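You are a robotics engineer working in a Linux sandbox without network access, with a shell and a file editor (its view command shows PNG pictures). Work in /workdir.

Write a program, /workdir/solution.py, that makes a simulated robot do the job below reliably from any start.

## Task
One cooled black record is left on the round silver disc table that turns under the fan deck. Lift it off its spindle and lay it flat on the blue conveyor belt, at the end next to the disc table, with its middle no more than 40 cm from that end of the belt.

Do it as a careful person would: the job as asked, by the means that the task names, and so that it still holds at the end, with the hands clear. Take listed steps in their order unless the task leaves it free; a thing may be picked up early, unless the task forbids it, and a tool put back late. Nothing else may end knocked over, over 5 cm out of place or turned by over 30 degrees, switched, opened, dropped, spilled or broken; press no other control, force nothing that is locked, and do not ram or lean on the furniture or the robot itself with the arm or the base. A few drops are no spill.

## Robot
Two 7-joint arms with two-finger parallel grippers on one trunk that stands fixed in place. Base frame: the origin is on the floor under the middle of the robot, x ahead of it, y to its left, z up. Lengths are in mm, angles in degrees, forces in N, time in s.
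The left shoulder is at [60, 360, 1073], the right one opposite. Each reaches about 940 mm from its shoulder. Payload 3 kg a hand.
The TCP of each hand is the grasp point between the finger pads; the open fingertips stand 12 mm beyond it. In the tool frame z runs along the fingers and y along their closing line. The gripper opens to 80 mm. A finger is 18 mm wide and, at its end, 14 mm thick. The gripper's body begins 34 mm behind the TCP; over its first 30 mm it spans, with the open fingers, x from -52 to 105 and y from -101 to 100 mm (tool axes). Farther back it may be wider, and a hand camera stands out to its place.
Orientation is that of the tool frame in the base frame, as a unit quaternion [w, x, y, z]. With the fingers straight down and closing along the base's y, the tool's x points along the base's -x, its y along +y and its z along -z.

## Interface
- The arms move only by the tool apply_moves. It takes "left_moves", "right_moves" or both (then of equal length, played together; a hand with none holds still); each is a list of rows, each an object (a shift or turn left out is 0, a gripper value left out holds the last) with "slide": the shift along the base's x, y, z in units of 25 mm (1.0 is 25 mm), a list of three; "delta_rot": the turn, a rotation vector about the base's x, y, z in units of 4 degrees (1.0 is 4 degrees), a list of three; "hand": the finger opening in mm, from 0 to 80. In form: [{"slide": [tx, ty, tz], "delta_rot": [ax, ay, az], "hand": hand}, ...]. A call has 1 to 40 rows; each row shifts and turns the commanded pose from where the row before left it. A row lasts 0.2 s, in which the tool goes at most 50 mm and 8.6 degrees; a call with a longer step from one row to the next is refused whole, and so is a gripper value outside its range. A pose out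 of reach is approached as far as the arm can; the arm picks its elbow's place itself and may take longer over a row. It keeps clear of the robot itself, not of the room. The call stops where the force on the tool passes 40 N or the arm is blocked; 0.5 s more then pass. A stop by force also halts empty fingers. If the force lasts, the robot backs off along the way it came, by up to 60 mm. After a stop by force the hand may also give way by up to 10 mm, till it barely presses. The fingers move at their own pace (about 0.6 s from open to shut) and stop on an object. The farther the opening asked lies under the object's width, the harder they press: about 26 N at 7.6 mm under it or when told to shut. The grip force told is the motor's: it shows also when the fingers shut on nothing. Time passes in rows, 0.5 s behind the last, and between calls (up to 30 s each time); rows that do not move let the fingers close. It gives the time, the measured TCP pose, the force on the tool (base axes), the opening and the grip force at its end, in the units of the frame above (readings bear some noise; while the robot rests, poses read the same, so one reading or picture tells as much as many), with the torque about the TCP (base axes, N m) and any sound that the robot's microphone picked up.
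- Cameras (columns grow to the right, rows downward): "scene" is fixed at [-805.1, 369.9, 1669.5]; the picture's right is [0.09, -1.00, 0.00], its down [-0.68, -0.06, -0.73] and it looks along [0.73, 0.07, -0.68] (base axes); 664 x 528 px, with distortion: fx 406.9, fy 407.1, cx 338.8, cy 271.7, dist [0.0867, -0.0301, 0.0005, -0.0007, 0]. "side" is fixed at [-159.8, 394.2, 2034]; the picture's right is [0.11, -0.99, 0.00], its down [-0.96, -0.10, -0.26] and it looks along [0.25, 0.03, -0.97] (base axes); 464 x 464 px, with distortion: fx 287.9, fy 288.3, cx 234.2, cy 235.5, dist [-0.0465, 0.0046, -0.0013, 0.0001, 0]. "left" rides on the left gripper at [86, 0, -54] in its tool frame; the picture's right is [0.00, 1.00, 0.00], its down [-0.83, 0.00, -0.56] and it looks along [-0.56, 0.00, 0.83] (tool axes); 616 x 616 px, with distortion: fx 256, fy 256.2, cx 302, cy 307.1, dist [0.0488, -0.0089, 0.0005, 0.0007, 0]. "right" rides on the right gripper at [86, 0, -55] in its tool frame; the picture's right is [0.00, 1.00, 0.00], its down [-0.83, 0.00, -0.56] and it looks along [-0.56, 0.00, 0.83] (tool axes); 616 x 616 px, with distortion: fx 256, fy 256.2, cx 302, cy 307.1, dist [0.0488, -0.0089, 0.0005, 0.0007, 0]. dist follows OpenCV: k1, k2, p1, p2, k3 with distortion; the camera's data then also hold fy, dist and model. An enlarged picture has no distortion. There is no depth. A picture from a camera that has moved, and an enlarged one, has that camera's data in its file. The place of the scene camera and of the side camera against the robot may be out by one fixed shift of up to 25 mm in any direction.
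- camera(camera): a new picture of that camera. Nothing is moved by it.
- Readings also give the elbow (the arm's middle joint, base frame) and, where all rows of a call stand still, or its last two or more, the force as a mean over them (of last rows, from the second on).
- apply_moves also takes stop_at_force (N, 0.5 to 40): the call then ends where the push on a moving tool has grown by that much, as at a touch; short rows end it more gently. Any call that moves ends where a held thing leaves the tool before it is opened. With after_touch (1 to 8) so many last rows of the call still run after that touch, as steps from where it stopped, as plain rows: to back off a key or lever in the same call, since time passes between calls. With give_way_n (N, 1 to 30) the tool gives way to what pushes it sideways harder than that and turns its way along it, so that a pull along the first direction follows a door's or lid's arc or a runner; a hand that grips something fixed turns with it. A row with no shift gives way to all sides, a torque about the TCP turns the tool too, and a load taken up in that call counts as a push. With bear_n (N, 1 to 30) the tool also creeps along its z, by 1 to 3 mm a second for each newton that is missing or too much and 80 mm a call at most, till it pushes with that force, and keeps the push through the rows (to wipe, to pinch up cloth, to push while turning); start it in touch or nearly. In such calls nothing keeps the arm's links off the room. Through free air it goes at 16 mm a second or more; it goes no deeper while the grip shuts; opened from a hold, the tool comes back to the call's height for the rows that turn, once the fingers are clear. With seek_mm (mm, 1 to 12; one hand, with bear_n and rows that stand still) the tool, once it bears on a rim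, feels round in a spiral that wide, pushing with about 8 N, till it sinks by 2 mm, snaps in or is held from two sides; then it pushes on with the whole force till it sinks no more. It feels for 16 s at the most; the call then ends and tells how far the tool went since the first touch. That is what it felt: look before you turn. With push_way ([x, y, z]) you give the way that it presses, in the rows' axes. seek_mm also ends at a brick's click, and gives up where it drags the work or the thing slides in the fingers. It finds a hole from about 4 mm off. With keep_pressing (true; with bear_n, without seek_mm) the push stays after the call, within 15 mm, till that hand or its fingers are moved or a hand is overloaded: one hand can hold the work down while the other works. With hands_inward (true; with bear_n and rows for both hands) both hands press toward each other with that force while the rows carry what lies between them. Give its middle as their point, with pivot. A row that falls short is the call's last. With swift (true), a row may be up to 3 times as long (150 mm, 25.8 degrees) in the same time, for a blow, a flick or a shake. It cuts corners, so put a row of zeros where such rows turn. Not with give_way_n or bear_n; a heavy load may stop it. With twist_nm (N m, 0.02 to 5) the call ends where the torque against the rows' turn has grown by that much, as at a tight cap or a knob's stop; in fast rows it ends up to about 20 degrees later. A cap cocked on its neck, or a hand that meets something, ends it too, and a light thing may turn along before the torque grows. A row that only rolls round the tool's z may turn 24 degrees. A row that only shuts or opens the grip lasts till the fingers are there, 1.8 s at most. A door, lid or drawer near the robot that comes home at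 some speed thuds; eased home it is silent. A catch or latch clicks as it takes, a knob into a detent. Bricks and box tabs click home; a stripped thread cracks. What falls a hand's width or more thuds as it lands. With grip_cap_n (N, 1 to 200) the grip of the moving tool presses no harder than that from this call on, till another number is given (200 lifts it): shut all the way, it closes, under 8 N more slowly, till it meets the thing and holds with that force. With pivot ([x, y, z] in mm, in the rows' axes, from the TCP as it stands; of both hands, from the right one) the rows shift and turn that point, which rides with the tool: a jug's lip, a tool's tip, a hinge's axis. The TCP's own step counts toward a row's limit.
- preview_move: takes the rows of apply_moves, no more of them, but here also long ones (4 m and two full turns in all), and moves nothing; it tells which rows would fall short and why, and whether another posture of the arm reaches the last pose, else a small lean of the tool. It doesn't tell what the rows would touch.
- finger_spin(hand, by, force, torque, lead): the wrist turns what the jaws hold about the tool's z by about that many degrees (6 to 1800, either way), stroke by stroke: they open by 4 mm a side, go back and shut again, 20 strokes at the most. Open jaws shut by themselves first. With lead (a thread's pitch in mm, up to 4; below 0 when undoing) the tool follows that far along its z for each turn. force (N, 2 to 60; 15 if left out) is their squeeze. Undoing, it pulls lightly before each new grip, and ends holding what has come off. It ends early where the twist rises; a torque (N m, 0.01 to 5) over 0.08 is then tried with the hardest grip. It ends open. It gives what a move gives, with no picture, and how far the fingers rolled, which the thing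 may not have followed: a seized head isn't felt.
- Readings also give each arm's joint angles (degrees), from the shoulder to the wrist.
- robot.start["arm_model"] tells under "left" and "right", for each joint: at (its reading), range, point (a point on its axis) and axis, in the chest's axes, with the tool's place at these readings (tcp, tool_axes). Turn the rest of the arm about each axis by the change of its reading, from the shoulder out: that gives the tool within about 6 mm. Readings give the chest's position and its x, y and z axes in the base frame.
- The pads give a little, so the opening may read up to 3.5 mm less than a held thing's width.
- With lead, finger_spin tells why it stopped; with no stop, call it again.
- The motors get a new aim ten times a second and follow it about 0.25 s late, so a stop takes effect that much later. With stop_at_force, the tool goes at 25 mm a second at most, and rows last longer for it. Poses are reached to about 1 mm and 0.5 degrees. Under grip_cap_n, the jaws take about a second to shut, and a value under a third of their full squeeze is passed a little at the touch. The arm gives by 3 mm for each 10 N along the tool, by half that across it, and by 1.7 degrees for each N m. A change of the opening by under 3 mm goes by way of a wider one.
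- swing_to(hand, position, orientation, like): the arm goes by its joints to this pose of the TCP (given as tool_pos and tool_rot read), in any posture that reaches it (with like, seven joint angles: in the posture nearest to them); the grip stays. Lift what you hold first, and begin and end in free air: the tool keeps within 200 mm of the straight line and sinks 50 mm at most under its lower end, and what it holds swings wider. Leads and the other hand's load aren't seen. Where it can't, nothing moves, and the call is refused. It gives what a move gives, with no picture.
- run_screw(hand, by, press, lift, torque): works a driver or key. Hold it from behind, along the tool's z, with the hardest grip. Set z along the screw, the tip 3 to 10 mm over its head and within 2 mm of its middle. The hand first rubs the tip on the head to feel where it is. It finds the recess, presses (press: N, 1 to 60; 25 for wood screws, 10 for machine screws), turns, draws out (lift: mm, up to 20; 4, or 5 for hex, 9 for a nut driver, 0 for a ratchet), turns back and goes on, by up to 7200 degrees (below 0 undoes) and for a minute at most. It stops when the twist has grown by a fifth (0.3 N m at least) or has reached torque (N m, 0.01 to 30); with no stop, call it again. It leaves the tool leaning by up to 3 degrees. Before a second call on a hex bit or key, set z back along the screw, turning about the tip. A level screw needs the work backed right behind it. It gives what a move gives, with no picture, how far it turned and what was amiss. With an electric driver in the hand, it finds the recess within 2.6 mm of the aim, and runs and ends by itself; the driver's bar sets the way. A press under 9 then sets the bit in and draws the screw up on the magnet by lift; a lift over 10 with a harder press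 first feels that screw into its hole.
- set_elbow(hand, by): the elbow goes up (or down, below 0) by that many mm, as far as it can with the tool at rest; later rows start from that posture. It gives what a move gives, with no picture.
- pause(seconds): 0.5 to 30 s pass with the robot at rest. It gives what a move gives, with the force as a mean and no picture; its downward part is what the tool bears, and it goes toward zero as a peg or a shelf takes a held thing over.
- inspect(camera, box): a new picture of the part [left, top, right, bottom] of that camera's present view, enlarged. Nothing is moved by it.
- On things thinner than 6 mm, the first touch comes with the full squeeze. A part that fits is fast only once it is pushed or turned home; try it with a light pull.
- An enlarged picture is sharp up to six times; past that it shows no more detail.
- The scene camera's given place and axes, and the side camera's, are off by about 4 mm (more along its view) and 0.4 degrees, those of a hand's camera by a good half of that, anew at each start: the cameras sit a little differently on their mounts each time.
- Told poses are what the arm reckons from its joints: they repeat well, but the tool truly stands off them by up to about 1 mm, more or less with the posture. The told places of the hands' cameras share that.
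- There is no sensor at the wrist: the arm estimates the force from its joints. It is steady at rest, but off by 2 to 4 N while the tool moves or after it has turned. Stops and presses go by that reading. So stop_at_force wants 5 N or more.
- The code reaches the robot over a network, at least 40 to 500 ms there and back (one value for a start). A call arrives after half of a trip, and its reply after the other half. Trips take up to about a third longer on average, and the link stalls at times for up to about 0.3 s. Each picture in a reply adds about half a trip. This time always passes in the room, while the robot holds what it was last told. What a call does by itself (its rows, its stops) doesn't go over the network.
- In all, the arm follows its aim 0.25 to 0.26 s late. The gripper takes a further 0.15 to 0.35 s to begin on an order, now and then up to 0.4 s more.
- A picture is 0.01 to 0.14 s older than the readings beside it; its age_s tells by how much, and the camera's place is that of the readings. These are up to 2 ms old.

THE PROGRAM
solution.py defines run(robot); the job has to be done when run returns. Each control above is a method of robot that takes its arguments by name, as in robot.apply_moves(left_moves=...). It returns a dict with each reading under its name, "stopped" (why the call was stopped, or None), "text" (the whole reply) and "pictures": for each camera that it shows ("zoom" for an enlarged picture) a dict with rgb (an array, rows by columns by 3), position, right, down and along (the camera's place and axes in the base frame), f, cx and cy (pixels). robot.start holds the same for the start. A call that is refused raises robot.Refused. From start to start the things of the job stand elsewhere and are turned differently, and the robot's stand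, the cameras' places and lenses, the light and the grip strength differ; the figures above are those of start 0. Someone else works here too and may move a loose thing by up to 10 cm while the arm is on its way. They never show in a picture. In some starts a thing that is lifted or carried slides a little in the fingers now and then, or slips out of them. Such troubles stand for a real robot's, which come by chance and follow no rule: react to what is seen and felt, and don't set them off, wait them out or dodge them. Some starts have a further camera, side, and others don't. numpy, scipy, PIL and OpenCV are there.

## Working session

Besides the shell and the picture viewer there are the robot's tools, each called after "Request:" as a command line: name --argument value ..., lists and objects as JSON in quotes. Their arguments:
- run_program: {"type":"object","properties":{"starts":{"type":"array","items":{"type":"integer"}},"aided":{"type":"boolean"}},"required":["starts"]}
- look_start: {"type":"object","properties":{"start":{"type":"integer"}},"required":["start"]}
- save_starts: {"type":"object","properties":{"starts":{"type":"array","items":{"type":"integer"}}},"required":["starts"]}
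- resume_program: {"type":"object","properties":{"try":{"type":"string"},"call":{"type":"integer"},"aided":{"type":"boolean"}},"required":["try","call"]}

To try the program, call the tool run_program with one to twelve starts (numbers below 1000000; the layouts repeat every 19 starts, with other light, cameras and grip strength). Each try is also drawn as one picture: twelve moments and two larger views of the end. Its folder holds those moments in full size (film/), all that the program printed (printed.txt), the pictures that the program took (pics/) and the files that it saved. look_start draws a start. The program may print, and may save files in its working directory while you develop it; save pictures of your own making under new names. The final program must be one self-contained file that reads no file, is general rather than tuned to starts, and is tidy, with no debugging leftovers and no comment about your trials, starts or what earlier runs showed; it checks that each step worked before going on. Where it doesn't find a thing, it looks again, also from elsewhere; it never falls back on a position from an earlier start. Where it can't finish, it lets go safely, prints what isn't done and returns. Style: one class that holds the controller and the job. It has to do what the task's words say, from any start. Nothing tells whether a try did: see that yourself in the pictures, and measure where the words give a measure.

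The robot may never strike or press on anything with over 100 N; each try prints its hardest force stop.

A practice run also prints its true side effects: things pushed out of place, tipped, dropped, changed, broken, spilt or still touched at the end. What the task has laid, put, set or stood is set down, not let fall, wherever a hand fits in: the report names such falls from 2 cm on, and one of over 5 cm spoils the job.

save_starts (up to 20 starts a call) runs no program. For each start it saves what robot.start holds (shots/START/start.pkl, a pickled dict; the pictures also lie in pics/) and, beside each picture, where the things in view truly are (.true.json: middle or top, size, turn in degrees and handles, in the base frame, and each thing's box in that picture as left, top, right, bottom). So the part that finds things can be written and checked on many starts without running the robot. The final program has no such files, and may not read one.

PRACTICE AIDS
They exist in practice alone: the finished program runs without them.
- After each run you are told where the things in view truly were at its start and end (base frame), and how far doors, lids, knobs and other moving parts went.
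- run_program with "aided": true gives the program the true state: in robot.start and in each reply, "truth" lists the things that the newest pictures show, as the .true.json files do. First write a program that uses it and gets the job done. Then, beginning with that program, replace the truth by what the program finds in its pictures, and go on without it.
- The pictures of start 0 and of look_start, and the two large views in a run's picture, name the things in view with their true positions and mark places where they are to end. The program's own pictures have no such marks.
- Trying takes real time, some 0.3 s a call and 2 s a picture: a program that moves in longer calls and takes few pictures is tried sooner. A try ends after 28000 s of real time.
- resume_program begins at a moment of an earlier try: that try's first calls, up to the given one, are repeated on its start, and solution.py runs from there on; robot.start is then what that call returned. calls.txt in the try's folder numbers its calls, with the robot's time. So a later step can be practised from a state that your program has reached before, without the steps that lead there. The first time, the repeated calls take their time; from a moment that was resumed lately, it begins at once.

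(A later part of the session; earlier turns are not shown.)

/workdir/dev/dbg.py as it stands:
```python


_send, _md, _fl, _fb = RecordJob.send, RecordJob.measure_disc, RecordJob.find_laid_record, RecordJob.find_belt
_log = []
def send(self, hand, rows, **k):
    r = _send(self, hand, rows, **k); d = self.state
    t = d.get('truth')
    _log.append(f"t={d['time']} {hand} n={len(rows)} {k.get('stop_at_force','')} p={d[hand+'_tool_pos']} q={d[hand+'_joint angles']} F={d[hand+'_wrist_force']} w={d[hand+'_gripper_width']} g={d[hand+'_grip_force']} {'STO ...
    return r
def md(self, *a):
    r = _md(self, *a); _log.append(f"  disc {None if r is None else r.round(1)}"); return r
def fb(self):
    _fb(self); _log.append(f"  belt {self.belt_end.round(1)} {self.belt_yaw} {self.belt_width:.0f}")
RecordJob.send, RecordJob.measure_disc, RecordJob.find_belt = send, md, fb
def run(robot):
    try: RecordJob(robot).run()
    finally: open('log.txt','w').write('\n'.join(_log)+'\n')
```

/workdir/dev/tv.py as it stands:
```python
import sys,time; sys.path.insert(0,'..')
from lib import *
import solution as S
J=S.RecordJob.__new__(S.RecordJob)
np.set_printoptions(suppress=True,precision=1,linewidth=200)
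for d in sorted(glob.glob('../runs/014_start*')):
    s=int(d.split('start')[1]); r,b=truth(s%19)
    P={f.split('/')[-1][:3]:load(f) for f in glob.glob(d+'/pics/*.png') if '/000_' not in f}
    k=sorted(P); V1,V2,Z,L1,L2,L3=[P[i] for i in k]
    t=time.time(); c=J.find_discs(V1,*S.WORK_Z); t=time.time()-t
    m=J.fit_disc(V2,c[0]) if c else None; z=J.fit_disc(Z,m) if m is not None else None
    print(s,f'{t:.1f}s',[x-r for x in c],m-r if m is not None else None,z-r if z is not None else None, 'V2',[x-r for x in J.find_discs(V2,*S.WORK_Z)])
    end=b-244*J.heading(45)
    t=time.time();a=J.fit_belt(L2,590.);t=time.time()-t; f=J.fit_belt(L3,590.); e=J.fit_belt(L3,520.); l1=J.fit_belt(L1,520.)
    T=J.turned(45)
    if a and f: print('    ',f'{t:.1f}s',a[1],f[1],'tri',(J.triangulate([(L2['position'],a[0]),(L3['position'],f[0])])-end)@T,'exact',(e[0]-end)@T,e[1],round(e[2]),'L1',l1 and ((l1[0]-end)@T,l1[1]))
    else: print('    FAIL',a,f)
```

```bash
cd /workdir/runs; for s in 305 307 310 311 304 14; do echo == $s; sed -e 's/ q=\[[^]]*\]//' -e 's/stopped in row/row/' -e 's/(left hand): the force on the tool//' -e 's/; the commanded pose.*//' -e 's/changed by as much as was asked/G/' 017_start$s/log.txt | grep -E "belt \[| (10|15) p=|limit|n=3  .* w=(1|2)\.[0-9] " | cut -c1-150; done
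```

```text
== 305
  belt [156.3 797.2 520.5] 45.25 714
t=56.8 left n=9 10 p=[489.6, -12.2, 604.8] F=[-1.5, 2.0, -1.4] w=30.0 g=0.1  ([519.0, -165.0, 607.0], 0)
t=67.6 left n=3  p=[493.5, -27.1, 605.9] F=[-0.7, 2.0, 2.9] w=2.0 g=28.0  ([519.0, -165.0, 607.0], 1)
t=112.6 left n=11 10 p=[127.8, 743.7, 532.3] F=[1.2, 2.7, 0.6] w=49.9 g=0.2  ([249.0, 866.0, 521.0], 0)
t=119.6 left n=31 15 p=[180.1, 797.2, 532.7] F=[-0.7, -5.3, -1.2] w=49.9 g=0.2  ([290.0, 909.0, 521.0], 0)
t=136.6 left n=11 10 p=[122.8, 952.4, 532.6] F=[0.6, -1.3, 4.3] w=49.8 g=0.2  ([290.0, 909.0, 521.0], 0)
t=143.0 left n=40 15 p=[186.9, 935.9, 532.5] F=[0.1, -1.1, -0.3] w=49.9 g=0.0 STOP row 29  passed its limit at 40 N (the readings are from after the s
== 307
  belt [158.9 798.4 520.3] 45.25 712
t=58.2 left n=9 10 p=[489.5, -10.7, 609.5] F=[-0.6, 0.0, -1.3] w=29.9 g=0.0  ([519.0, -165.0, 607.0], 0)
t=69.7 left n=3  p=[493.4, -28.0, 609.1] F=[-0.5, 2.6, -0.5] w=1.8 g=39.1  ([519.0, -165.0, 608.0], 1)
t=116.3 left n=10 10 p=[131.1, 746.2, 531.6] F=[-0.4, -0.9, 0.4] w=50.0 g=0.1  ([250.0, 868.0, 521.0], 0)
t=123.2 left n=30 15 p=[182.1, 797.7, 532.0] F=[-1.7, -0.9, -0.5] w=50.0 g=0.0  ([292.0, 910.0, 521.0], 0)
t=141.0 left n=11 10 p=[127.4, 953.7, 532.8] F=[2.2, 0.8, 4.4] w=50.0 g=0.0  ([292.0, 910.0, 521.0], 0)
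t=142.6 left n=40 15 p=[131.4, 952.8, 532.8] F=[-0.3, -0.3, -0.5] w=50.0 g=0.2 STOP row 4  passed its limit at 40 N (the readings are from after the s
t=160.8 left n=11 10 p=[127.1, 952.8, 532.8] F=[2.1, 0.8, 1.3] w=50.0 g=0.3  ([292.0, 910.0, 521.0], 0)
t=167.2 left n=40 15 p=[188.3, 937.6, 532.5] F=[0.1, -1.1, 2.3] w=50.0 g=0.0 STOP row 27  G
== 310
  belt [ 19.1 728.1 520.4] 45.25 715
t=51.7 left n=9 10 p=[348.4, -83.4, 610.6] F=[-3.7, 0.1, 1.0] w=30.0 g=0.0  ([378.0, -235.0, 607.0], 0)
t=61.2 left n=3  p=[351.3, -98.2, 610.2] F=[0.3, 0.6, -0.5] w=1.8 g=44.3  ([378.0, -235.0, 608.0], 1)
t=101.9 left n=10 10 p=[-10.0, 677.2, 531.6] F=[0.8, -1.3, -0.5] w=50.0 g=0.2  ([110.0, 800.0, 521.0], 0)
t=108.5 left n=30 15 p=[41.3, 727.9, 532.7] F=[-2.0, -1.8, -2.3] w=50.0 g=0.0  ([151.0, 840.0, 521.0], 0)
t=123.4 left n=11 10 p=[-14.6, 883.1, 532.8] F=[-1.9, -1.7, -0.5] w=50.0 g=0.1  ([151.0, 840.0, 521.0], 0)
t=131.9 left n=40 15 p=[80.9, 859.5, 533.0] F=[-0.9, 1.2, 0.9] w=50.0 g=0.0  ([232.0, 820.0, 521.0], 0)
t=133.4 left n=4 15 p=[90.1, 857.2, 533.0] F=[-0.2, 1.7, 0.0] w=50.0 g=0.0  ([242.0, 817.0, 521.0], 0)
== 311
  belt [-53.5 732.7 520.8] 45.0 713
t=60.4 left n=10 10 p=[277.4, -83.8, 606.1] F=[-0.8, -0.6, 0.5] w=30.0 g=0.1  ([307.0, -236.0, 607.0], 0)
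t=70.8 left n=3  p=[280.0, -98.6, 606.3] F=[0.2, 0.9, 3.2] w=2.0 g=22.8  ([307.0, -235.0, 607.0], 1)
t=115.2 left n=10 10 p=[-83.3, 685.2, 533.7] F=[-0.1, 0.6, 0.4] w=49.9 g=0.0  ([38.0, 803.0, 521.0], 0)
t=121.8 left n=29 15 p=[-34.1, 736.7, 533.0] F=[-1.4, -0.9, 1.1] w=49.9 g=0.0  ([76.0, 848.0, 521.0], 0)
t=138.3 left n=11 10 p=[-89.8, 896.3, 533.2] F=[-0.5, 0.7, 0.6] w=49.9 g=0.0  ([76.0, 848.0, 521.0], 0)
t=145.3 left n=40 15 p=[-18.9, 878.6, 533.2] F=[-0.9, -0.2, -0.2] w=49.9 g=0.0 STOP row 31  G
== 304
  belt [-13.3 829.6 520.9] 45.25 720
t=61.6 left n=9 10 p=[317.4, 25.2, 609.4] F=[-2.7, -0.4, 1.8] w=30.0 g=0.0  ([342.0, -129.0, 607.0], 0)
t=73.1 left n=3  p=[319.2, 8.6, 608.6] F=[0.3, 2.1, 1.9] w=2.0 g=27.0  ([342.0, -129.0, 607.0], 0)
t=119.9 left n=11 10 p=[-36.6, 771.6, 531.9] F=[0.6, 0.3, 1.0] w=49.9 g=0.0  ([80.0, 898.0, 521.0], 0)
t=126.8 left n=30 15 p=[17.7, 822.3, 532.0] F=[-4.1, -2.0, 2.1] w=49.9 g=0.0  ([127.0, 934.0, 521.0], 0)
t=146.3 left n=10 10 p=[-34.5, 972.7, 533.1] F=[-0.2, 0.9, 2.5] w=49.9 g=0.1  ([127.0, 934.0, 521.0], 0)
t=155.2 left n=40 15 p=[62.3, 948.5, 533.4] F=[-3.0, -0.6, -1.3] w=49.9 g=0.2  ([214.0, 910.0, 521.0], 0)
t=156.8 left n=4 15 p=[71.9, 946.7, 533.2] F=[-1.4, -0.2, 1.4] w=49.9 g=0.1  ([223.0, 908.0, 521.0], 0)
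== 14
  belt [-53.6 795.8 520.7] 45.75 709
t=52.0 left n=10 10 p=[282.2, -14.1, 608.4] F=[-2.3, 0.7, 1.5] w=30.0 g=0.0  ([307.0, -165.0, 607.0], 0)
t=61.9 left n=3  p=[285.0, -27.1, 608.4] F=[-1.1, -1.1, -0.2] w=1.9 g=21.1  ([307.0, -165.0, 607.0], 0)
t=104.1 left n=10 10 p=[-79.9, 736.4, 533.0] F=[-1.0, 0.6, 0.3] w=50.0 g=0.1  ([41.0, 862.0, 521.0], 0)
t=111.1 left n=32 15 p=[-25.5, 793.4, 533.1] F=[-1.0, -2.2, -1.0] w=50.0 g=0.3  ([84.0, 905.0, 521.0], 0)
t=126.8 left n=11 10 p=[-82.6, 945.5, 533.0] F=[0.6, -0.8, 2.7] w=49.8 g=0.0  ([84.0, 905.0, 521.0], 0)
t=135.4 left n=40 15 p=[12.8, 921.5, 533.2] F=[-5.7, 0.9, 0.9] w=50.0 g=0.1  ([164.0, 883.0, 521.0], 0)
t=136.9 left n=4 15 p=[22.2, 919.2, 533.1] F=[-3.8, 0.3, 4.7] w=49.9 g=0.1  ([174.0, 881.0, 521.0], 0)
```

```bash
cd /workdir; cat > dev/main.py <<'EOF'
"""Lift the record off the disc table and lay it flat on the near end of the blue belt.

The right hand serves as a camera above the table. The left hand pinches the record's edge with
level fingers, lays the record down over the belt's end and then pushes it wholly onto the belt.
Lengths are in mm, angles in degrees and forces in N, all in the base frame.
"""
import cv2
import numpy as np
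from scipy.ndimage import gaussian_filter1d
from scipy.spatial.transform import Rotation

UP = np.array([0.0, 0.0, 1.0])

# The robot.
FINGERTIP = 12.5                          # from the TCP to the lowest edge of a leaning finger
WRIST = 210.0                             # from the TCP back to the wrist
SHOULDER = np.array([60.0, 360.0, 0.0])   # the left shoulder, seen from above
HOME = np.array([430.0, 520.0, 900.0])    # a free place in front of the left shoulder
LANE_X = 400.0                            # from here on a level hand clears the robot's own bench
CARRY_Z = 860.0                           # the record passes over the bench and the belt's rails
LOOK_Z = 1150.0                           # the hands move at this height while they search
WORK_Z = (400.0, 780.0)                   # heights at which the table and the belt are sought

# Camera places to search from: x, y, z, yaw and lean from straight down.
TABLE_VIEWS = [(400, -40, 1250, 0, 0), (330, -150, 1250, 0, 0), (520, -60, 1250, 0, 0),
               (380, 60, 1300, 0, 0), (450, -350, 1250, 0, 0)]
BELT_VIEWS = [(400, 450, 1250, 60, 19), (400, 450, 1250, 0, 0), (420, 580, 1280, 80, 19),
              (450, 520, 1300, 30, 19)]

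# The job.
RADIUS = 151.0                            # a twelve-inch record
THICKNESS = 2.0
BITE = (3.0, 22.0)                        # least and most that the TCP reaches in over its edge
LIFT = 25.0                               # enough to clear the spindle
LIMIT = 400.0                             # farthest that its middle may lie from the belt's end
PLACE = RADIUS + 27.0                     # its edge then lies at the crown of the end roller
PUSH_REACH = RADIUS + 7.0                 # from the TCP to the middle of a record being pushed


class RecordJob:
    """Controls the two arms and does the job. A step that fails raises RuntimeError."""

    def __init__(self, robot):
        self.robot = robot
        self.state = dict(robot.start)
        self.mounts = {hand: self.camera_mount(hand) for hand in ("left", "right")}
        self.trail = []           # the left hand's way since it was last in free air
        self.grasp_mark = 0       # length of the trail when the fingers shut
        self.belt_end = None      # middle of the belt's near end, at the height of its top
        self.belt_yaw = None      # direction from that end along the belt
        self.belt_width = None
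        self.undone = "the record was not taken off the disc table"

    # ---------------------------------------------------------------- geometry

    @staticmethod
    def heading(yaw):
        return np.array([np.cos(np.radians(yaw)), np.sin(np.radians(yaw)), 0.0])

    @staticmethod
    def bearing(vector):
        return np.degrees(np.arctan2(vector[1], vector[0]))

    @staticmethod
    def at_height(point, z):
        return np.array([point[0], point[1], z])

    @staticmethod
    def turned(yaw, pitch=0.0):
        return Rotation.from_euler("yz", [pitch, yaw], degrees=True).as_matrix()

    def fingers_down(self, yaw, pitch=0.0):
        """Tool axes with the fingers pointing down and closing across the given direction."""
        return self.turned(yaw, pitch) @ np.diag([-1.0, 1.0, -1.0])

    def fingers_level(self, yaw):
        """Tool axes with the fingers pointing in the given direction, one above the other."""
        return np.column_stack([self.heading(yaw - 90), -UP, self.heading(yaw)])

    def fingers_pushing(self):
        """Tool axes with the fingers across the belt, leaning so their front edges are lowest."""
        return self.fingers_down(self.belt_yaw, 4.0)

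    def on_belt(self, along, across=0.0, above=0.0):
        """The point that lies so far along the belt, left of its middle line and above it."""
        return self.belt_end + self.turned(self.belt_yaw) @ [along, across, above]

    def belt_place(self, point):
        """The inverse of on_belt."""
        return (point - self.belt_end) @ self.turned(self.belt_yaw)

    @staticmethod
    def lane(record, distance, z):
        """A point of the free lane that leads along the robot's bench from table to belt."""
        return np.array([max(record[0], LANE_X), record[1] + distance, z])

    # ---------------------------------------------------------------- motion

    def pose(self, hand):
        w, x, y, z = self.state[hand + "_tool_rot"]
        axes = Rotation.from_quat([x, y, z, w]).as_matrix()
        return np.array(self.state[hand + "_tool_pos"]), axes

    def send(self, hand, rows, **options):
        reply = self.robot.apply_moves(**{hand + "_moves": rows}, **options)
        self.state.update(reply)
        return reply["stopped"]

    def steer(self, hand, goal, goal_axes, step, **options):
        """Go straight toward a pose by so much a row. Returns why the arm stopped, or None."""
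        position, axes = self.pose(hand)
        shift = goal - position
        spin = Rotation.from_matrix(goal_axes @ axes.T).as_rotvec(degrees=True)
        count = int(max(np.linalg.norm(shift), 6 * np.linalg.norm(spin)) / step) + 1
        row = {"slide": (shift / count / 25).tolist(), "delta_rot": (spin / count / 4).tolist()}
        if hand == "left":
            self.trail.append((position, axes, max(step, 4.0)))
        for sent in range(0, count, 40):
            stopped = self.send(hand, [row] * min(40, count - sent), **options)
            if stopped:
                return stopped
        return None

    def move(self, hand, goal, goal_axes, step=40.0, must_arrive=True):
        """Go to a pose through free air."""
        stopped = self.steer(hand, goal, goal_axes, step)
        if stopped:
            raise RuntimeError(f"the {hand} arm was stopped: {stopped}")
        position, axes = self.pose(hand)
        twist = np.degrees(Rotation.from_matrix(goal_axes @ axes.T).magnitude())
        if must_arrive and (np.linalg.norm(goal - position) > 8 or twist > 4):
            raise RuntimeError(f"the {hand} arm does not reach {goal.round()}")

    def shift(self, hand, offset, step=40.0):
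        position, axes = self.pose(hand)
        self.move(hand, position + offset, axes, step)

    def rise(self, hand, z):
        """Go straight up into free air."""
        gap = z - self.pose(hand)[0][2]
        if gap > 5:
            self.shift(hand, gap * UP)
        if hand == "left":
            self.trail.clear()

    def feel(self, goal, axes, step, force):
        """Move the left hand slowly toward a pose. Returns whether it met something."""
        return self.steer("left", goal, axes, step, stop_at_force=force) is not None

    def touch(self, goal, axes):
        """Creep toward a goal. Returns whether the hand met something, twice at the same place."""
        way = goal - self.pose("left")[0]
        way /= np.linalg.norm(way)
        mark, last = len(self.trail) + 1, None
        for force in (6, 6, 7, 8, 9):
            met = self.feel(goal, axes, 1.0, force)
            del self.trail[mark:]
            here = self.pose("left")[0] @ way
            if not met or (last is not None and abs(here - last) < 1.2):
                return met
            last = here
            self.shift("left", -5 * way)
        raise RuntimeError("the left hand's touches do not agree")

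    def retrace(self, mark):
        """Take the left hand back the way it came, to where its trail had the given length."""
        for position, axes, step in self.trail[mark:][::-1]:
            self.move("left", position, axes, step)
        del self.trail[mark:]

    def set_fingers(self, opening):
        self.send("left", [{"hand": opening}] * 3)

    def holding(self):
        return 0.4 * THICKNESS < self.state["left_gripper_width"] < 2.5 * THICKNESS

    def move_record(self, way, step):
        """Take the held record through some poses. Returns whether it is still in the fingers."""
        try:
            for goal, axes in way:
                self.move("left", goal, axes, step)
                if not self.holding():
                    break
        except RuntimeError:
            self.state.update(self.robot.pause(seconds=0.5))
            if self.holding():
                raise
        return self.holding()

    # ---------------------------------------------------------------- cameras

    def camera_mount(self, hand):
        """Place and axes of a hand's camera in the tool frame."""
        picture = self.robot.start["pictures"][hand]
        position, axes = self.pose(hand)
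        view = np.column_stack([picture["right"], picture["down"], picture["along"]])
        return axes.T @ (picture["position"] - position), axes.T @ view

    def look(self, hand):
        return self.robot.camera(camera=hand)["pictures"][hand]

    def look_from(self, hand, place, yaw=0.0, lean=0.0):
        """Take a picture from a place, looking down, with the picture's bottom toward yaw."""
        offset, view = self.mounts[hand]
        downward = np.array([[0.0, 1.0, 0.0], [1.0, 0.0, 0.0], [0.0, 0.0, -1.0]])
        axes = self.turned(yaw, -lean) @ downward @ view.T
        self.move(hand, np.asarray(place, float) - axes @ offset, axes, must_arrive=False)
        if hand == "left":
            self.trail.clear()
        return self.look(hand)

    def enlarge(self, hand, picture, middle):
        """An enlarged picture of the record at the given place, or else the plain one."""
        corners = [middle + 1.7 * RADIUS * self.heading(a) for a in (45, 135, 225, 315)]
        pixels = self.project(picture, np.array(corners))
        size = picture["rgb"].shape[1::-1]
        low, high = np.clip(pixels.min(0), 0, size), np.clip(pixels.max(0), 0, size)
        try:
            reply = self.robot.inspect(camera=hand, box=[int(v) for v in (*low, *high)])
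        except self.robot.Refused:
            return picture
        return reply["pictures"]["zoom"]

    @staticmethod
    def project(picture, points):
        """Pixel columns and rows of points."""
        rays = points - picture["position"]
        depth = np.maximum(rays @ picture["along"], 1.0)
        x, y = rays @ picture["right"] / depth, rays @ picture["down"] / depth
        if picture.get("dist") is not None:
            k1, k2, p1, p2, k3 = picture["dist"]
            r2 = np.minimum(x * x + y * y, 3.0)
            gain = 1 + k1 * r2 + k2 * r2 ** 2 + k3 * r2 ** 3
            x, y = (x * gain + 2 * p1 * x * y + p2 * (r2 + 2 * x * x),
                    y * gain + 2 * p2 * x * y + p1 * (r2 + 2 * y * y))
        return np.stack([picture["cx"] + picture["f"] * x,
                         picture["cy"] + picture.get("fy", picture["f"]) * y], -1)

    def sample(self, picture, layer, points):
        """Values of a per-pixel layer of a picture at a grid of points; 0 outside the picture."""
        pixels = np.clip(self.project(picture, points), -9, 9999).astype(np.float32)
        return cv2.remap(layer.astype(np.float32), pixels, None, cv2.INTER_LINEAR)

    @staticmethod
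    def level_grid(middle, half, pitch):
        ticks = np.arange(-half, half + pitch / 2, pitch)
        x, y = np.meshgrid(ticks, ticks)
        return middle + np.stack([x, y, np.zeros_like(x)], -1)

    @staticmethod
    def brightness(picture):
        return np.sqrt(picture["rgb"].max(2) / 255.0)

    @staticmethod
    def blueness(picture):
        """Which pixels have the belt's colour."""
        smooth = cv2.GaussianBlur(picture["rgb"].astype(np.float32), (0, 0), 0.8)
        red, green, blue = np.moveaxis(smooth, 2, 0)
        return (blue > 1.25 * red + 12) & (blue > 1.08 * green + 6)

    @staticmethod
    def triangulate(sightings):
        """The point nearest to some sight lines, each a camera's place and a point on the line."""
        normal, moment = np.zeros((3, 3)), np.zeros(3)
        for camera, point in sightings:
            ray = (point - camera) / np.linalg.norm(point - camera)
            across = np.eye(3) - np.outer(ray, ray)
            normal += across
            moment += across @ camera
        return np.linalg.lstsq(normal, moment, rcond=None)[0]

    # ---------------------------------------------------------------- finding the record

    def find_discs(self, picture, low, high):
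        """Middles of the black, record-sized discs between two heights, the clearest first."""
        camera, depth, pitch = picture["position"], 500.0, 2.5
        grid = self.level_grid(camera - depth * UP, 580.0, pitch)
        image = cv2.GaussianBlur(self.sample(picture, self.brightness(picture), grid), (0, 0), 1.2)
        slope_y, slope_x = np.gradient(image)
        weight = 1 / (np.hypot(slope_x, slope_y) + 0.015)

        # Score rings of every size by how evenly the picture brightens outward across them.
        scale = RADIUS * depth / pitch
        sizes = np.arange(scale / (camera[2] - low), scale / (camera[2] - high) + 1)
        scores = []
        for size in sizes:
            y, x = np.mgrid[-int(size) - 2:int(size) + 3, -int(size) - 2:int(size) + 3]
            ring = np.maximum(0, 1 - np.abs(np.hypot(x, y) - size))
            ring /= ring.sum() * size
            scores.append(cv2.filter2D(slope_x * weight, -1, ring * x)
                          + cv2.filter2D(slope_y * weight, -1, ring * y))
        score, best_size = np.max(scores, 0), sizes[np.argmax(scores, 0)]

        discs = []
        for _ in range(5):
            row, column = np.unravel_index(score.argmax(), score.shape)
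            size = best_size[row, column]
            guess = camera + (grid[row, column] - camera) * scale / size / depth
            middle = self.fit_disc(picture, guess)
            if middle is not None and low < middle[2] < high:
                discs.append(middle)
            cv2.circle(score, (int(column), int(row)), int(size / 2), -1.0, -1)
        return discs

    def fit_disc(self, picture, middle):
        """Fit a level record to the edge near a guess; its size in the picture gives its height.

        Returns its middle, or None if the picture shows no black disc there.
        """
        camera, layer = picture["position"], self.brightness(picture)
        pixel = np.linalg.norm(middle - camera) / picture["f"]
        spokes = np.array([self.heading(a) for a in range(0, 360, 2)])
        basis = np.column_stack([spokes[:, :2], np.ones(len(spokes))])

        # Of the circles through three edge points, take the one that most others agree with.
        triples = np.random.default_rng(0).integers(0, 40, (360, 3)) + [0, 60, 120]
        triples = (triples + np.arange(360)[:, None]) % len(spokes)
        for reach in (18.0, 7.0):
            offsets = np.arange(-reach, reach + 0.1, 0.25)
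            profiles = self.sample(picture, layer,
                                   middle + (RADIUS + offsets)[:, None] * spokes[:, None])
            rise = 4 * pixel * gaussian_filter1d(profiles, 4 * pixel, order=1, mode="nearest")
            edge, clear = offsets[rise.argmax(1)], rise.max(1) > 0.015
            circles = np.linalg.solve(basis[triples], edge[triples][..., None])[..., 0]
            agree = (np.abs(circles @ basis.T - edge) < max(1.2, 0.8 * pixel)) & clear
            rim = agree[agree.sum(1).argmax()]
            if rim.mean() < 0.3:
                return None
            dx, dy, dr = np.linalg.lstsq(basis[rim], edge[rim], rcond=None)[0]
            middle = camera + (middle + [dx, dy, 0] - camera) * RADIUS / (RADIUS + dr)

        # A record is black from hub to edge, except for wedges of glint.
        radii = RADIUS * np.array([0.15, 0.25, 0.35, 0.6, 0.75, 0.9, 1.05, 1.1])
        rings = self.sample(picture, layer, middle + radii[:, None, None] * spokes)
        inside, outside = np.percentile(rings[:6], 30, axis=1).max(), np.percentile(rings[6:], 70)
        return middle if inside < 0.62 * outside and rim.mean() > 0.55 else None

    def measure_disc(self, hand, picture, guess):
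        """The record's middle from an enlarged picture, or None if it is not near the guess."""
        middle = self.fit_disc(picture, guess)
        if middle is None:
            return None
        return self.fit_disc(self.enlarge(hand, picture, middle), middle)

    def find_record(self):
        """Find the record on the table in two pictures, and leave the right camera above it."""
        for *place, yaw, lean in TABLE_VIEWS:
            picture = self.look_from("right", place, yaw, lean)
            for guess in self.find_discs(picture, *WORK_Z):
                along, across, _ = self.belt_place(guess)
                if along > 0 and abs(across) < self.belt_width / 2:
                    continue
                overhead = self.at_height(guess + [-20, 50, 0], place[2])
                middle = self.measure_disc("right", self.look_from("right", overhead), guess)
                if middle is not None and np.linalg.norm(middle - guess) < 25:
                    return middle
        raise RuntimeError("no record was seen on the disc table")

    def record_stays(self, record):
        middle = self.measure_disc("right", self.look("right"), record)
        return middle is not None and np.linalg.norm(middle - record) < 5

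    def find_laid_record(self):
        """Where near the belt's end the record lies flat (along, across), or None."""
        top = self.belt_end[2]
        self.set_fingers(80)
        for view in ((120, 0, 480), (180, -120, 560), (60, 100, 560)):
            picture = self.look_from("left", self.on_belt(*view), self.belt_yaw)
            for guess in self.find_discs(picture, top - 40, top + 40):
                middle = self.measure_disc("left", picture, guess)
                if middle is None:
                    continue
                along, across, above = self.belt_place(middle)
                if abs(above) < 18 and 0 < along < LIMIT and abs(across) < self.belt_width / 2:
                    return along, across
        return None

    # ---------------------------------------------------------------- finding the belt

    def fit_belt(self, picture, z):
        """Fit a strip with one end to the blue area, taken to lie at height z.

        Returns the middle of the end, the strip's direction and its width, or None.
        """
        pitch = 3.0
        grid = self.level_grid(self.at_height(picture["position"], z), 1200.0, pitch)
        unhidden = np.zeros(picture["rgb"].shape[:2])
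        unhidden[:int(0.8 * len(unhidden))] = 1       # the gripper's body hides the rest
        seen = (self.sample(picture, unhidden, grid) > 0.5).astype(np.uint8)
        blue = (self.sample(picture, self.blueness(picture), grid) > 0.5) * seen
        blue = cv2.morphologyEx(blue, cv2.MORPH_OPEN, np.ones((5, 5), np.uint8))
        outlines, _ = cv2.findContours(blue, cv2.RETR_EXTERNAL, cv2.CHAIN_APPROX_NONE)
        if not outlines:
            return None
        columns, rows = max(outlines, key=cv2.contourArea)[:, 0].T
        points = grid[rows, columns]
        real = cv2.erode(seen, np.ones((9, 9), np.uint8), borderValue=0)[rows, columns] > 0

        # For each direction, measure the longest straight piece of outline near that side.
        yaws = np.arange(0, 360, 0.25)
        normals = np.array([self.heading(a) for a in yaws]).T
        outermost, extents = (points @ normals).max(0), points[real] @ normals
        lines = outermost - np.arange(0, 120, pitch)[:, None]
        counts = np.array([(np.abs(extents - line) < 1.5 * pitch).sum(0) for line in lines])
        on_side = np.abs(extents - (outermost - pitch * counts.argmax(0))) < 1.5 * pitch
        lengths = pitch * counts.max(0) / np.abs(normals).max(0)

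        # The belt has an edge on three sides and runs out of sight on the fourth.
        quarter = len(yaws) // 4
        ahead, left, end, right = (np.roll(lengths, -k * quarter) for k in range(4))
        best = int(np.argmax(gaussian_filter1d(left + end + right - ahead, 2, mode="wrap")))
        if min(left[best], right[best]) < max(120, 1.2 * ahead[best]) or end[best] < 2 * RADIUS:
            return None
        sides = (best + quarter * np.arange(1, 4)) % len(yaws)
        to_left, to_end, to_right = (np.median(extents[on_side[:, k], k]) for k in sides)
        middle = self.turned(yaws[best]) @ [-to_end, (to_left - to_right) / 2, z]
        return middle, (yaws[best] + 180) % 360 - 180, to_left + to_right

    def sight_belt(self):
        """Find the belt's near end in two pictures. Returns the one taken from above that end."""
        z = np.mean(WORK_Z)
        for number, (*place, yaw, lean) in enumerate(BELT_VIEWS):
            wide = self.look_from("left", place, yaw, lean)
            rough = self.fit_belt(wide, z)
            if rough is None:
                continue
            overhead = rough[0] + (50 + 20 * number) * self.heading(rough[1])
            close = self.look_from("left", self.at_height(overhead, 1100.0), rough[1])
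            fine = self.fit_belt(close, z)
            if fine is None or abs(fine[1] - rough[1]) > 5:
                continue
            end = self.triangulate([(wide["position"], rough[0]), (close["position"], fine[0])])
            if WORK_Z[0] < end[2] < WORK_Z[1]:
                self.belt_end, self.belt_yaw = end, fine[1]
                return close
        raise RuntimeError("the end of the blue belt was not seen")

    def find_belt(self):
        """Find the belt's near end, see that it is free and feel its height with the fingers."""
        picture = self.sight_belt()
        spot = self.level_grid(self.on_belt(PLACE), RADIUS, 5.0)
        footprint = np.linalg.norm(spot - self.on_belt(PLACE), axis=-1) < RADIUS
        if self.sample(picture, self.blueness(picture), spot)[footprint].mean() < 0.75:
            raise RuntimeError("the record's place on the belt is not free")

        axes, contact = self.fingers_pushing(), self.on_belt(70, 0, FINGERTIP)
        self.set_fingers(50)
        self.move("left", contact + 100 * UP, axes)
        self.feel(contact + 40 * UP, axes, 5.0, 10)
        if not self.touch(contact - 40 * UP, axes):
            raise RuntimeError("the fingers did not feel the belt")
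        exact = self.fit_belt(picture, self.pose("left")[0][2] - FINGERTIP)
        self.rise("left", HOME[2])
        if exact is None:
            raise RuntimeError("the belt does not lie where it was seen")
        self.belt_end, self.belt_yaw, self.belt_width = exact

    # ---------------------------------------------------------------- the job

    def go_home(self):
        self.rise("left", HOME[2])
        self.move("left", HOME, self.fingers_down(0.0))
        self.trail.clear()

    def pick(self, record):
        """Pinch the record's edge on the side that faces the belt and lift it off the spindle.

        Returns whether the record now hangs in the fingers.
        """
        side = self.bearing(self.on_belt(LIMIT / 2) - record)
        outward, axes = self.heading(side), self.fingers_level(side - 180)
        edge = record + RADIUS * outward + 5 * UP     # a high grip lifts, a low one would press
        self.set_fingers(32)
        self.move("left", self.lane(record, 450, CARRY_Z), self.fingers_level(-90))
        self.move("left", self.lane(record, 350, record[2] + 50), self.fingers_level(-90))
        if not self.record_stays(record):
            return False
        self.move("left", edge + 50 * outward, axes)
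        if not self.record_stays(record):
            return False

        # Only a deep grip bears the record, so reach in until the hand touches the table's rim.
        self.feel(edge + 5 * outward, axes, 5.0, 10)
        self.touch(edge - BITE[1] * outward, axes)
        if (edge - self.pose("left")[0]) @ outward < BITE[0]:
            return False
        self.shift("left", outward)
        self.grasp_mark = len(self.trail)
        self.set_fingers(0)
        if not self.holding():
            return False

        if not self.move_record([(self.pose("left")[0] + LIFT * UP, axes)], 4.0):
            return False
        lifted = self.measure_disc("right", self.look("right"), record + LIFT * UP)
        return lifted is None or lifted[2] > record[2] + LIFT / 2

    def carry(self, record):
        """Take the record out from under the deck and swing it round to above the belt's end.

        Returns whether it is still in the fingers.
        """
        level = self.fingers_level(-90)
        way = [(record + [-10, 450, LIFT + 5], level),
               (self.lane(record, 560, record[2] + 50), level),
               (self.lane(record, 560, CARRY_Z), level)]

        # The wrist circles the shoulder. The fingers end beyond the belt, clear of its roller.
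        goal, goal_yaw = self.on_belt(-20, 20, 40), self.belt_yaw - 15
        arc = []
        for position, yaw in ((way[-1][0], -90), (goal, goal_yaw)):
            wrist = position - WRIST * self.heading(yaw) - SHOULDER
            arc.append([self.bearing(wrist), np.hypot(*wrist[:2]), yaw])
        for bearing, distance, yaw in np.linspace(*arc, 5)[1:]:
            wrist = SHOULDER + distance * self.heading(bearing) + CARRY_Z * UP
            way.append((wrist + WRIST * self.heading(yaw), self.fingers_level(yaw)))
        way.append((goal, self.fingers_level(goal_yaw)))
        return self.move_record(way, 25.0)

    def lay(self):
        """Set the record down on the belt, let go and draw the fingers away."""
        position, axes = self.pose("left")
        resting = self.at_height(position, self.belt_end[2] + THICKNESS / 2 + 0.5)
        for force in (6, 9):
            self.feel(resting, axes, 3.0, force)
            if self.pose("left")[0][2] < resting[2] + 4 or not self.holding():
                break
        else:
            raise RuntimeError("the record did not come down onto the belt")
        self.set_fingers(10)
        self.trail.clear()
        self.undone = "the record was laid down, but is not in its place on the belt"
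        self.shift("left", -45 * axes[:, 2], step=8.0)
        self.rise("left", CARRY_Z)

    def push(self, along, across, sink):
        """Push the record onto the belt by its edge.

        The fingertips start beyond the belt's end and a little below its top, where they cannot
        miss the thin edge, and stop short of the roller's crown, since they stick on the belt.
        """
        axes = self.fingers_pushing()
        start = self.on_belt(along - PUSH_REACH - 20, across, FINGERTIP - 1.2 - sink)
        self.set_fingers(50)
        self.move("left", start + 40 * UP, axes)
        self.feel(start, axes, 3.0, 10)
        self.feel(self.on_belt(PLACE - PUSH_REACH, across, FINGERTIP - sink), axes, 2.0, 12)
        self.shift("left", -12 * self.heading(self.belt_yaw) + 4 * UP, step=4.0)
        self.rise("left", self.belt_end[2] + 150)

    def settle(self, place):
        """Push the record on until it is seen to lie wholly on the belt. Returns how far along."""
        for attempt in range(4):
            if place is None:
                raise RuntimeError("it was not seen lying flat there")
            along, across = place
            if abs(across) > self.belt_width / 2 - RADIUS:
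                raise RuntimeError("it lies over the belt's side")
            if along > RADIUS + 10:
                return along
            if attempt < 3:
                self.push(along, across, 0.6 * attempt)
                place = self.find_laid_record()
        raise RuntimeError("it still overhangs the belt's end")

    def withdraw(self):
        """Take the left hand back to free air; a held record first goes back onto the table."""
        if self.holding():
            self.retrace(self.grasp_mark)
        if self.state["left_gripper_width"] < 2.5 * THICKNESS:
            self.set_fingers(32)
        self.retrace(0)

    def transfer(self):
        """Bring the record from the table to the belt. Returns where it is seen there, or None."""
        for _ in range(4):
            self.go_home()
            record = self.find_record()
            self.undone = "the record is still on the disc table"
            if not self.pick(record):
                self.withdraw()
            elif self.carry(record):
                self.lay()
                return self.find_laid_record()
            else:
                self.undone = "the record slipped from the fingers and is not in its place"
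                self.withdraw()
                place = self.find_laid_record()
                if place is not None:
                    return place
        raise RuntimeError("the fingers got no firm hold of it")

    def run(self):
        try:
            self.rise("right", LOOK_Z)
            self.rise("left", LOOK_Z)
            self.find_belt()
            along = self.settle(self.transfer())
            print(f"Done: the record lies flat on the belt, its middle {along:.0f} mm from the end.")
        except (RuntimeError, self.robot.Refused) as trouble:
            print(f"Not done: {self.undone} ({trouble}).")
            try:
                self.withdraw()
            except (RuntimeError, self.robot.Refused) as further:
                print(f"The left hand could not be taken back ({further}).")


def run(robot):
    RecordJob(robot).run()
EOF
cat dev/main.py dev/dbg.py > solution.py; python3 -c "import solution"; awk 'length>100' dev/main.py; cd dev; python3 tv.py | cut -c1-170 | head -8
```

```text
            print(f"Done: the record lies flat on the belt, its middle {along:.0f} mm from the end.")
0 1.0s [array([ 4.8, -1.8, -6.6])] [ 5.6 -1.3 -5.4] [ 6.  -0.3 -2. ] V2 [array([ 5.6, -1.4, -5.4])]
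     0.3s 45.0 45.0 tri [-2.2 -1.8 -5.8] exact [-1.4 -2.5  0. ] 45.0 717 L1 (array([-2.3,  0.5,  0. ]), np.float64(45.0))
1 0.8s [array([-2.3, -0.6, -9.5])] [-4.  -0.3 -7.5] [-3.3  1.6 -2.9] V2 [array([-4. , -0.3, -7.5])]
     0.2s 44.75 44.75 tri [ 0.7 -3.1 -4.2] exact [ 3.7 -4.9  0. ] 45.0 717 L1 (array([-5.7, -4.9,  0. ]), np.float64(45.0))
14 0.9s [array([ 3.4, -3.8, -7.7])] [ 3.6 -3.1 -5.8] [ 4.  -2.2 -3.2] V2 [array([ 3.6, -3.1, -5.8])]
     0.2s 45.25 45.5 tri [ -3.8  -2.3 -13.5] exact [-0.1 -2.2  0. ] 45.5 709 L1 (array([-5.5, -3.9,  0. ]), np.float64(45.5))
2 0.9s [array([-4.7, -1.4, -4. ])] [-4.8 -0.5 -3.5] [-4.   0.7 -1. ] V2 [array([-4.8, -0.5, -3.5])]
     0.2s 45.0 45.5 tri [-1. -1. -9.] exact [ 0.9 -2.   0. ] 45.5 714 L1 (array([-5.4, -1.6,  0. ]), np.float64(45.5))
```

Request:
run_program --starts '[305,307,310,311,304,14]' --aided true

```text
start 305: the program ran to its end; ended at 140 s after 63 calls; force stops 0; side effects: none; picture: runs/018_start305/film.png
truly, at the start (base frame, mm): vinyl record middle [519.0, -165.0, 607.0], turned 45.0 degrees; conveyor infeed top [329.0, 972.0, 520.0], turned 45.0 degrees; cooling fan middle [829.0, -250.0, 844.0], turned to 0.0 degrees (shut 0.0, open 360.0)
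truly, at the end (base frame, mm): vinyl record middle [293.0, 911.0, 521.0], turned 154.0 degrees; conveyor infeed top [329.0, 972.0, 520.0], turned 45.0 degrees; cooling fan middle [829.0, -250.0, 844.0], turned to 0.0 degrees (shut 0.0, open 360.0)
truly, parts that move: cooling fan turns from 0 (shut) to 360 (open) degrees: 0 at the start, 0 to 0 on the way, 0 at the end
Done: the record lies flat on the belt, its middle 175 mm from the end.

start 307: the program ran to its end; ended at 147 s after 63 calls; force stops 0; side effects: none; picture: runs/018_start307/film.png
truly, at the start (base frame, mm): vinyl record middle [519.0, -165.0, 607.0], turned 45.0 degrees; conveyor infeed top [329.0, 972.0, 520.0], turned 45.0 degrees; cooling fan middle [829.0, -250.0, 844.0], turned to 0.0 degrees (shut 0.0, open 360.0)
truly, at the end (base frame, mm): vinyl record middle [294.0, 914.0, 521.0], turned 154.0 degrees; conveyor infeed top [329.0, 972.0, 520.0], turned 45.0 degrees; cooling fan middle [829.0, -250.0, 844.0], turned to 0.0 degrees (shut 0.0, open 360.0)
truly, parts that move: cooling fan turns from 0 (shut) to 360 (open) degrees: 0 at the start, 0 to 0 on the way, 0 at the end
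Done: the record lies flat on the belt, its middle 177 mm from the end.

start 310: the program ran to its end; ended at 123 s after 63 calls; force stops 0; side effects: none; picture: runs/018_start310/film.png
truly, at the start (base frame, mm): vinyl record middle [378.0, -235.0, 607.0], turned 45.0 degrees; conveyor infeed top [187.0, 902.0, 520.0], turned 45.0 degrees; cooling fan middle [688.0, -320.0, 844.0], turned to 0.0 degrees (shut 0.0, open 360.0)
truly, at the end (base frame, mm): vinyl record middle [153.0, 842.0, 521.0], turned 154.0 degrees; conveyor infeed top [187.0, 902.0, 520.0], turned 45.0 degrees; cooling fan middle [688.0, -320.0, 844.0], turned to 0.0 degrees (shut 0.0, open 360.0)
truly, parts that move: cooling fan turns from 0 (shut) to 360 (open) degrees: 0 at the start, 0 to 0 on the way, 0 at the end
Done: the record lies flat on the belt, its middle 175 mm from the end.

start 311: the program ran to its end; ended at 139 s after 63 calls; force stops 0; side effects: none; picture: runs/018_start311/film.png
truly, at the start (base frame, mm): vinyl record middle [307.0, -236.0, 607.0], turned 45.0 degrees; conveyor infeed top [117.0, 902.0, 520.0], turned 45.0 degrees; cooling fan middle [617.0, -320.0, 844.0], turned to 0.0 degrees (shut 0.0, open 360.0)
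truly, at the end (base frame, mm): vinyl record middle [80.0, 849.0, 521.0], turned 154.0 degrees; conveyor infeed top [117.0, 902.0, 520.0], turned 45.0 degrees; cooling fan middle [617.0, -320.0, 844.0], turned to 0.0 degrees (shut 0.0, open 360.0)
truly, parts that move: cooling fan turns from 0 (shut) to 360 (open) degrees: 0 at the start, 0 to 0 on the way, 0 at the end; mesh gate turns from 0 (shut) to 110 (open) degrees: 0 at the start, 0 to 0 on the way, 0 at the end
Done: the record lies flat on the belt, its middle 177 mm from the end.

start 304: the program ran to its end; ended at 148 s after 63 calls; force stops 0; side effects: none; picture: runs/018_start304/film.png
truly, at the start (base frame, mm): vinyl record middle [342.0, -129.0, 607.0], turned 45.0 degrees; conveyor infeed top [152.0, 1008.0, 520.0], turned 45.0 degrees; cooling fan middle [653.0, -214.0, 844.0], turned to 0.0 degrees (shut 0.0, open 360.0)
truly, at the end (base frame, mm): vinyl record middle [131.0, 936.0, 521.0], turned 152.0 degrees; conveyor infeed top [152.0, 1008.0, 520.0], turned 45.0 degrees; cooling fan middle [653.0, -214.0, 844.0], turned to 0.0 degrees (shut 0.0, open 360.0)
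truly, parts that move: cooling fan turns from 0 (shut) to 360 (open) degrees: 0 at the start, 0 to 0 on the way, 0 at the end; mesh gate turns from 0 (shut) to 110 (open) degrees: 0 at the start, 0 to 0 on the way, 0 at the end
Done: the record lies flat on the belt, its middle 175 mm from the end.

start 14: the program ran to its end; ended at 130 s after 63 calls; force stops 1, the hardest at 40 N; side effects: none; picture: runs/018_start14/film.png
truly, at the start (base frame, mm): vinyl record middle [307.0, -165.0, 607.0], turned 45.0 degrees; conveyor infeed top [117.0, 972.0, 520.0], turned 45.0 degrees; cooling fan middle [617.0, -250.0, 844.0], turned to 0.0 degrees (shut 0.0, open 360.0)
truly, at the end (base frame, mm): vinyl record middle [86.0, 909.0, 521.0], turned 154.0 degrees; conveyor infeed top [117.0, 972.0, 520.0], turned 45.0 degrees; cooling fan middle [617.0, -250.0, 844.0], turned to 0.0 degrees (shut 0.0, open 360.0)
truly, parts that move: cooling fan turns from 0 (shut) to 360 (open) degrees: 0 at the start, 0 to 0 on the way, 0 at the end; mesh gate turns from 0 (shut) to 110 (open) degrees: 0 at the start, 0 to 0 on the way, 0 at the end
Done: the record lies flat on the belt, its middle 175 mm from the end.
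```

```bash
cd /workdir; ls runs | tail -8; cd runs; for s in 305 307 310 311 304 14; do echo == $s; sed -e 's/ q=\[[^]]*\]//' -e 's/stopped in row/row/' -e 's/(left hand): the force on the tool//' -e 's/; the commanded pose.*//' -e 's/changed by as much as was asked/G/' 018_start$s/log.txt | grep -E "belt \[| (12) p=|STOP|n=3  .* w=(1|2)\.[0-9] " | cut -c1-150; done
```

```text
017_start310
017_start311
018_start14
018_start304
018_start305
018_start307
018_start310
018_start311
== 305
t=28.9 left n=40 6 p=[202.0, 845.7, 532.6] F=[2.0, 0.2, -0.5] w=50.1 g=0.1 STOP row 32  G
t=32.3 left n=40 6 p=[201.5, 846.0, 532.5] F=[-2.0, -0.3, 2.7] w=50.1 g=0.2 STOP row 8  G
  belt [157.2 797.1 520. ] 45.5 714
t=64.1 left n=27 6 p=[491.4, -28.3, 604.9] F=[0.8, -0.2, -0.1] w=32.0 g=0.2 STOP row 19  G
t=67.4 left n=17 6 p=[491.0, -28.2, 605.0] F=[-1.6, 2.5, 1.2] w=32.0 g=0.0 STOP row 8  G
t=70.2 left n=3  p=[491.2, -26.9, 605.8] F=[0.1, 1.3, 2.4] w=2.0 g=27.9  ([519.0, -165.0, 607.0], 0)
t=129.7 left n=40 12 p=[180.2, 796.5, 531.5] F=[-0.4, -0.4, 0.9] w=49.9 g=0.2  ([290.0, 908.0, 521.0], 0)
t=130.9 left n=2 12 p=[182.6, 798.8, 531.8] F=[-1.3, -4.2, 2.8] w=49.9 g=0.4  ([293.0, 911.0, 521.0], 0)
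== 307
t=29.6 left n=40 6 p=[205.8, 850.2, 532.7] F=[0.1, -3.4, 0.6] w=50.0 g=0.1 STOP row 36  G
t=33.1 left n=40 6 p=[206.0, 850.5, 532.6] F=[-1.1, -0.1, 1.2] w=50.0 g=0.0 STOP row 8  G
  belt [159.8 798.9 520.1] 45.25 711
t=65.7 left n=28 6 p=[491.4, -29.0, 608.4] F=[-0.4, -3.2, 2.1] w=32.0 g=0.0 STOP row 21  G
t=69.2 left n=14 6 p=[491.2, -28.4, 608.4] F=[0.7, 1.7, -0.2] w=32.0 g=0.1 STOP row 8  G
t=72.4 left n=3  p=[490.8, -27.6, 608.4] F=[0.4, 1.2, -0.1] w=1.8 g=39.1  ([519.0, -165.0, 607.0], 0)
t=136.0 left n=40 12 p=[183.3, 800.9, 531.1] F=[-5.0, -2.1, 2.8] w=50.0 g=0.1  ([293.0, 913.0, 521.0], 0)
t=137.1 left n=1 12 p=[183.9, 801.7, 531.1] F=[-1.8, -1.6, 1.3] w=50.0 g=0.0  ([293.0, 914.0, 521.0], 0)
== 310
t=26.4 left n=40 6 p=[69.2, 780.0, 533.0] F=[2.4, -2.0, 0.0] w=50.0 g=0.1 STOP row 37  G
t=29.2 left n=40 6 p=[68.6, 779.5, 532.8] F=[1.9, 0.7, 2.7] w=50.0 g=0.1 STOP row 7  G
  belt [ 19.7 728.9 520.3] 45.25 717
t=55.7 left n=28 6 p=[349.6, -99.1, 611.1] F=[1.2, 1.6, -1.4] w=32.0 g=0.0 STOP row 19  G
t=58.8 left n=16 6 p=[350.0, -99.2, 611.0] F=[-0.6, 1.3, 1.1] w=32.0 g=0.0 STOP row 8  G
t=61.1 left n=3  p=[349.3, -97.8, 610.8] F=[-2.0, 0.6, 1.7] w=1.8 g=43.5  ([378.0, -235.0, 609.0], 1)
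t=114.9 left n=40 12 p=[43.6, 729.5, 531.4] F=[-3.7, -1.8, 0.5] w=50.0 g=0.0  ([153.0, 842.0, 521.0], 0)
t=115.7 left n=1 12 p=[43.6, 729.7, 531.3] F=[-1.7, -4.4, 3.3] w=50.0 g=0.1  ([153.0, 842.0, 521.0], 0)
== 311
t=31.1 left n=40 6 p=[-1.2, 785.4, 533.0] F=[1.4, 1.4, 0.8] w=49.9 g=0.7 STOP row 8  G
t=34.2 left n=40 6 p=[-0.6, 785.5, 532.9] F=[0.9, 0.2, 1.3] w=49.9 g=0.1 STOP row 7  G
  belt [-52.  734.6 520.4] 45.25 715
t=64.5 left n=27 6 p=[278.9, -98.6, 605.7] F=[0.1, -0.5, 0.0] w=32.0 g=0.1 STOP row 18  G
t=67.8 left n=17 6 p=[278.7, -99.1, 606.4] F=[0.0, 1.3, 0.0] w=32.0 g=0.2 STOP row 8  G
t=70.5 left n=3  p=[278.5, -98.4, 606.7] F=[0.4, 0.0, 2.2] w=2.0 g=23.5  ([307.0, -236.0, 607.0], 0)
t=130.4 left n=40 12 p=[-31.6, 736.4, 531.7] F=[1.3, -0.9, 1.6] w=49.9 g=0.3 STOP row 40  G
== 304
t=30.0 left n=40 6 p=[36.6, 879.2, 533.0] F=[-1.4, 0.9, 0.8] w=49.9 g=0.0 STOP row 39  G
t=33.5 left n=40 6 p=[36.5, 879.3, 533.1] F=[0.5, -0.5, 2.1] w=49.9 g=0.1 STOP row 8  G
  belt [-12.5 830.1 520.6] 45.25 720
t=67.6 left n=28 6 p=[318.7, 7.9, 608.5] F=[-0.7, -0.6, -0.8] w=32.0 g=0.1 STOP row 19  G
t=71.1 left n=15 6 p=[318.6, 8.0, 609.0] F=[-2.0, 2.6, 2.9] w=32.0 g=0.0 STOP row 7  G
t=74.1 left n=3  p=[318.6, 8.8, 608.8] F=[-3.4, 0.5, 1.5] w=2.0 g=27.4  ([342.0, -129.0, 607.0], 1)
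t=136.8 left n=40 12 p=[17.1, 821.7, 532.3] F=[-1.4, -2.1, -0.2] w=49.9 g=0.0  ([128.0, 933.0, 521.0], 0)
t=138.0 left n=2 12 p=[20.3, 824.5, 531.9] F=[-0.7, -0.9, -0.5] w=49.9 g=0.0  ([131.0, 936.0, 521.0], 0)
== 14
t=26.6 left n=40 6 p=[-7.9, 846.7, 533.3] F=[-0.2, -1.4, -1.2] w=50.2 g=0.3 STOP row 28  G
t=29.5 left n=40 6 p=[-7.4, 846.8, 533.3] F=[-1.0, -0.9, -0.3] w=50.0 g=0.1 STOP row 8  passed its limit at 40 N (the readings are from after the stop
  belt [-53.1 797.3 520.8] 45.75 709
t=59.0 left n=28 6 p=[282.8, -27.5, 609.1] F=[-2.0, 0.0, -0.1] w=32.0 g=0.0 STOP row 17  G
t=62.1 left n=19 6 p=[282.8, -27.7, 608.8] F=[0.0, 1.0, -0.1] w=32.0 g=0.1 STOP row 8  G
t=64.6 left n=3  p=[282.7, -26.9, 608.7] F=[0.6, 2.0, 0.7] w=1.9 g=21.3  ([307.0, -165.0, 608.0], 0)
t=120.6 left n=40 12 p=[-28.4, 791.3, 532.6] F=[-1.4, 0.8, -1.1] w=50.0 g=0.0  ([81.0, 904.0, 521.0], 0)
t=122.0 left n=4 12 p=[-23.6, 796.3, 532.5] F=[-0.9, -2.6, -0.9] w=50.0 g=0.3  ([86.0, 909.0, 521.0], 0)
```

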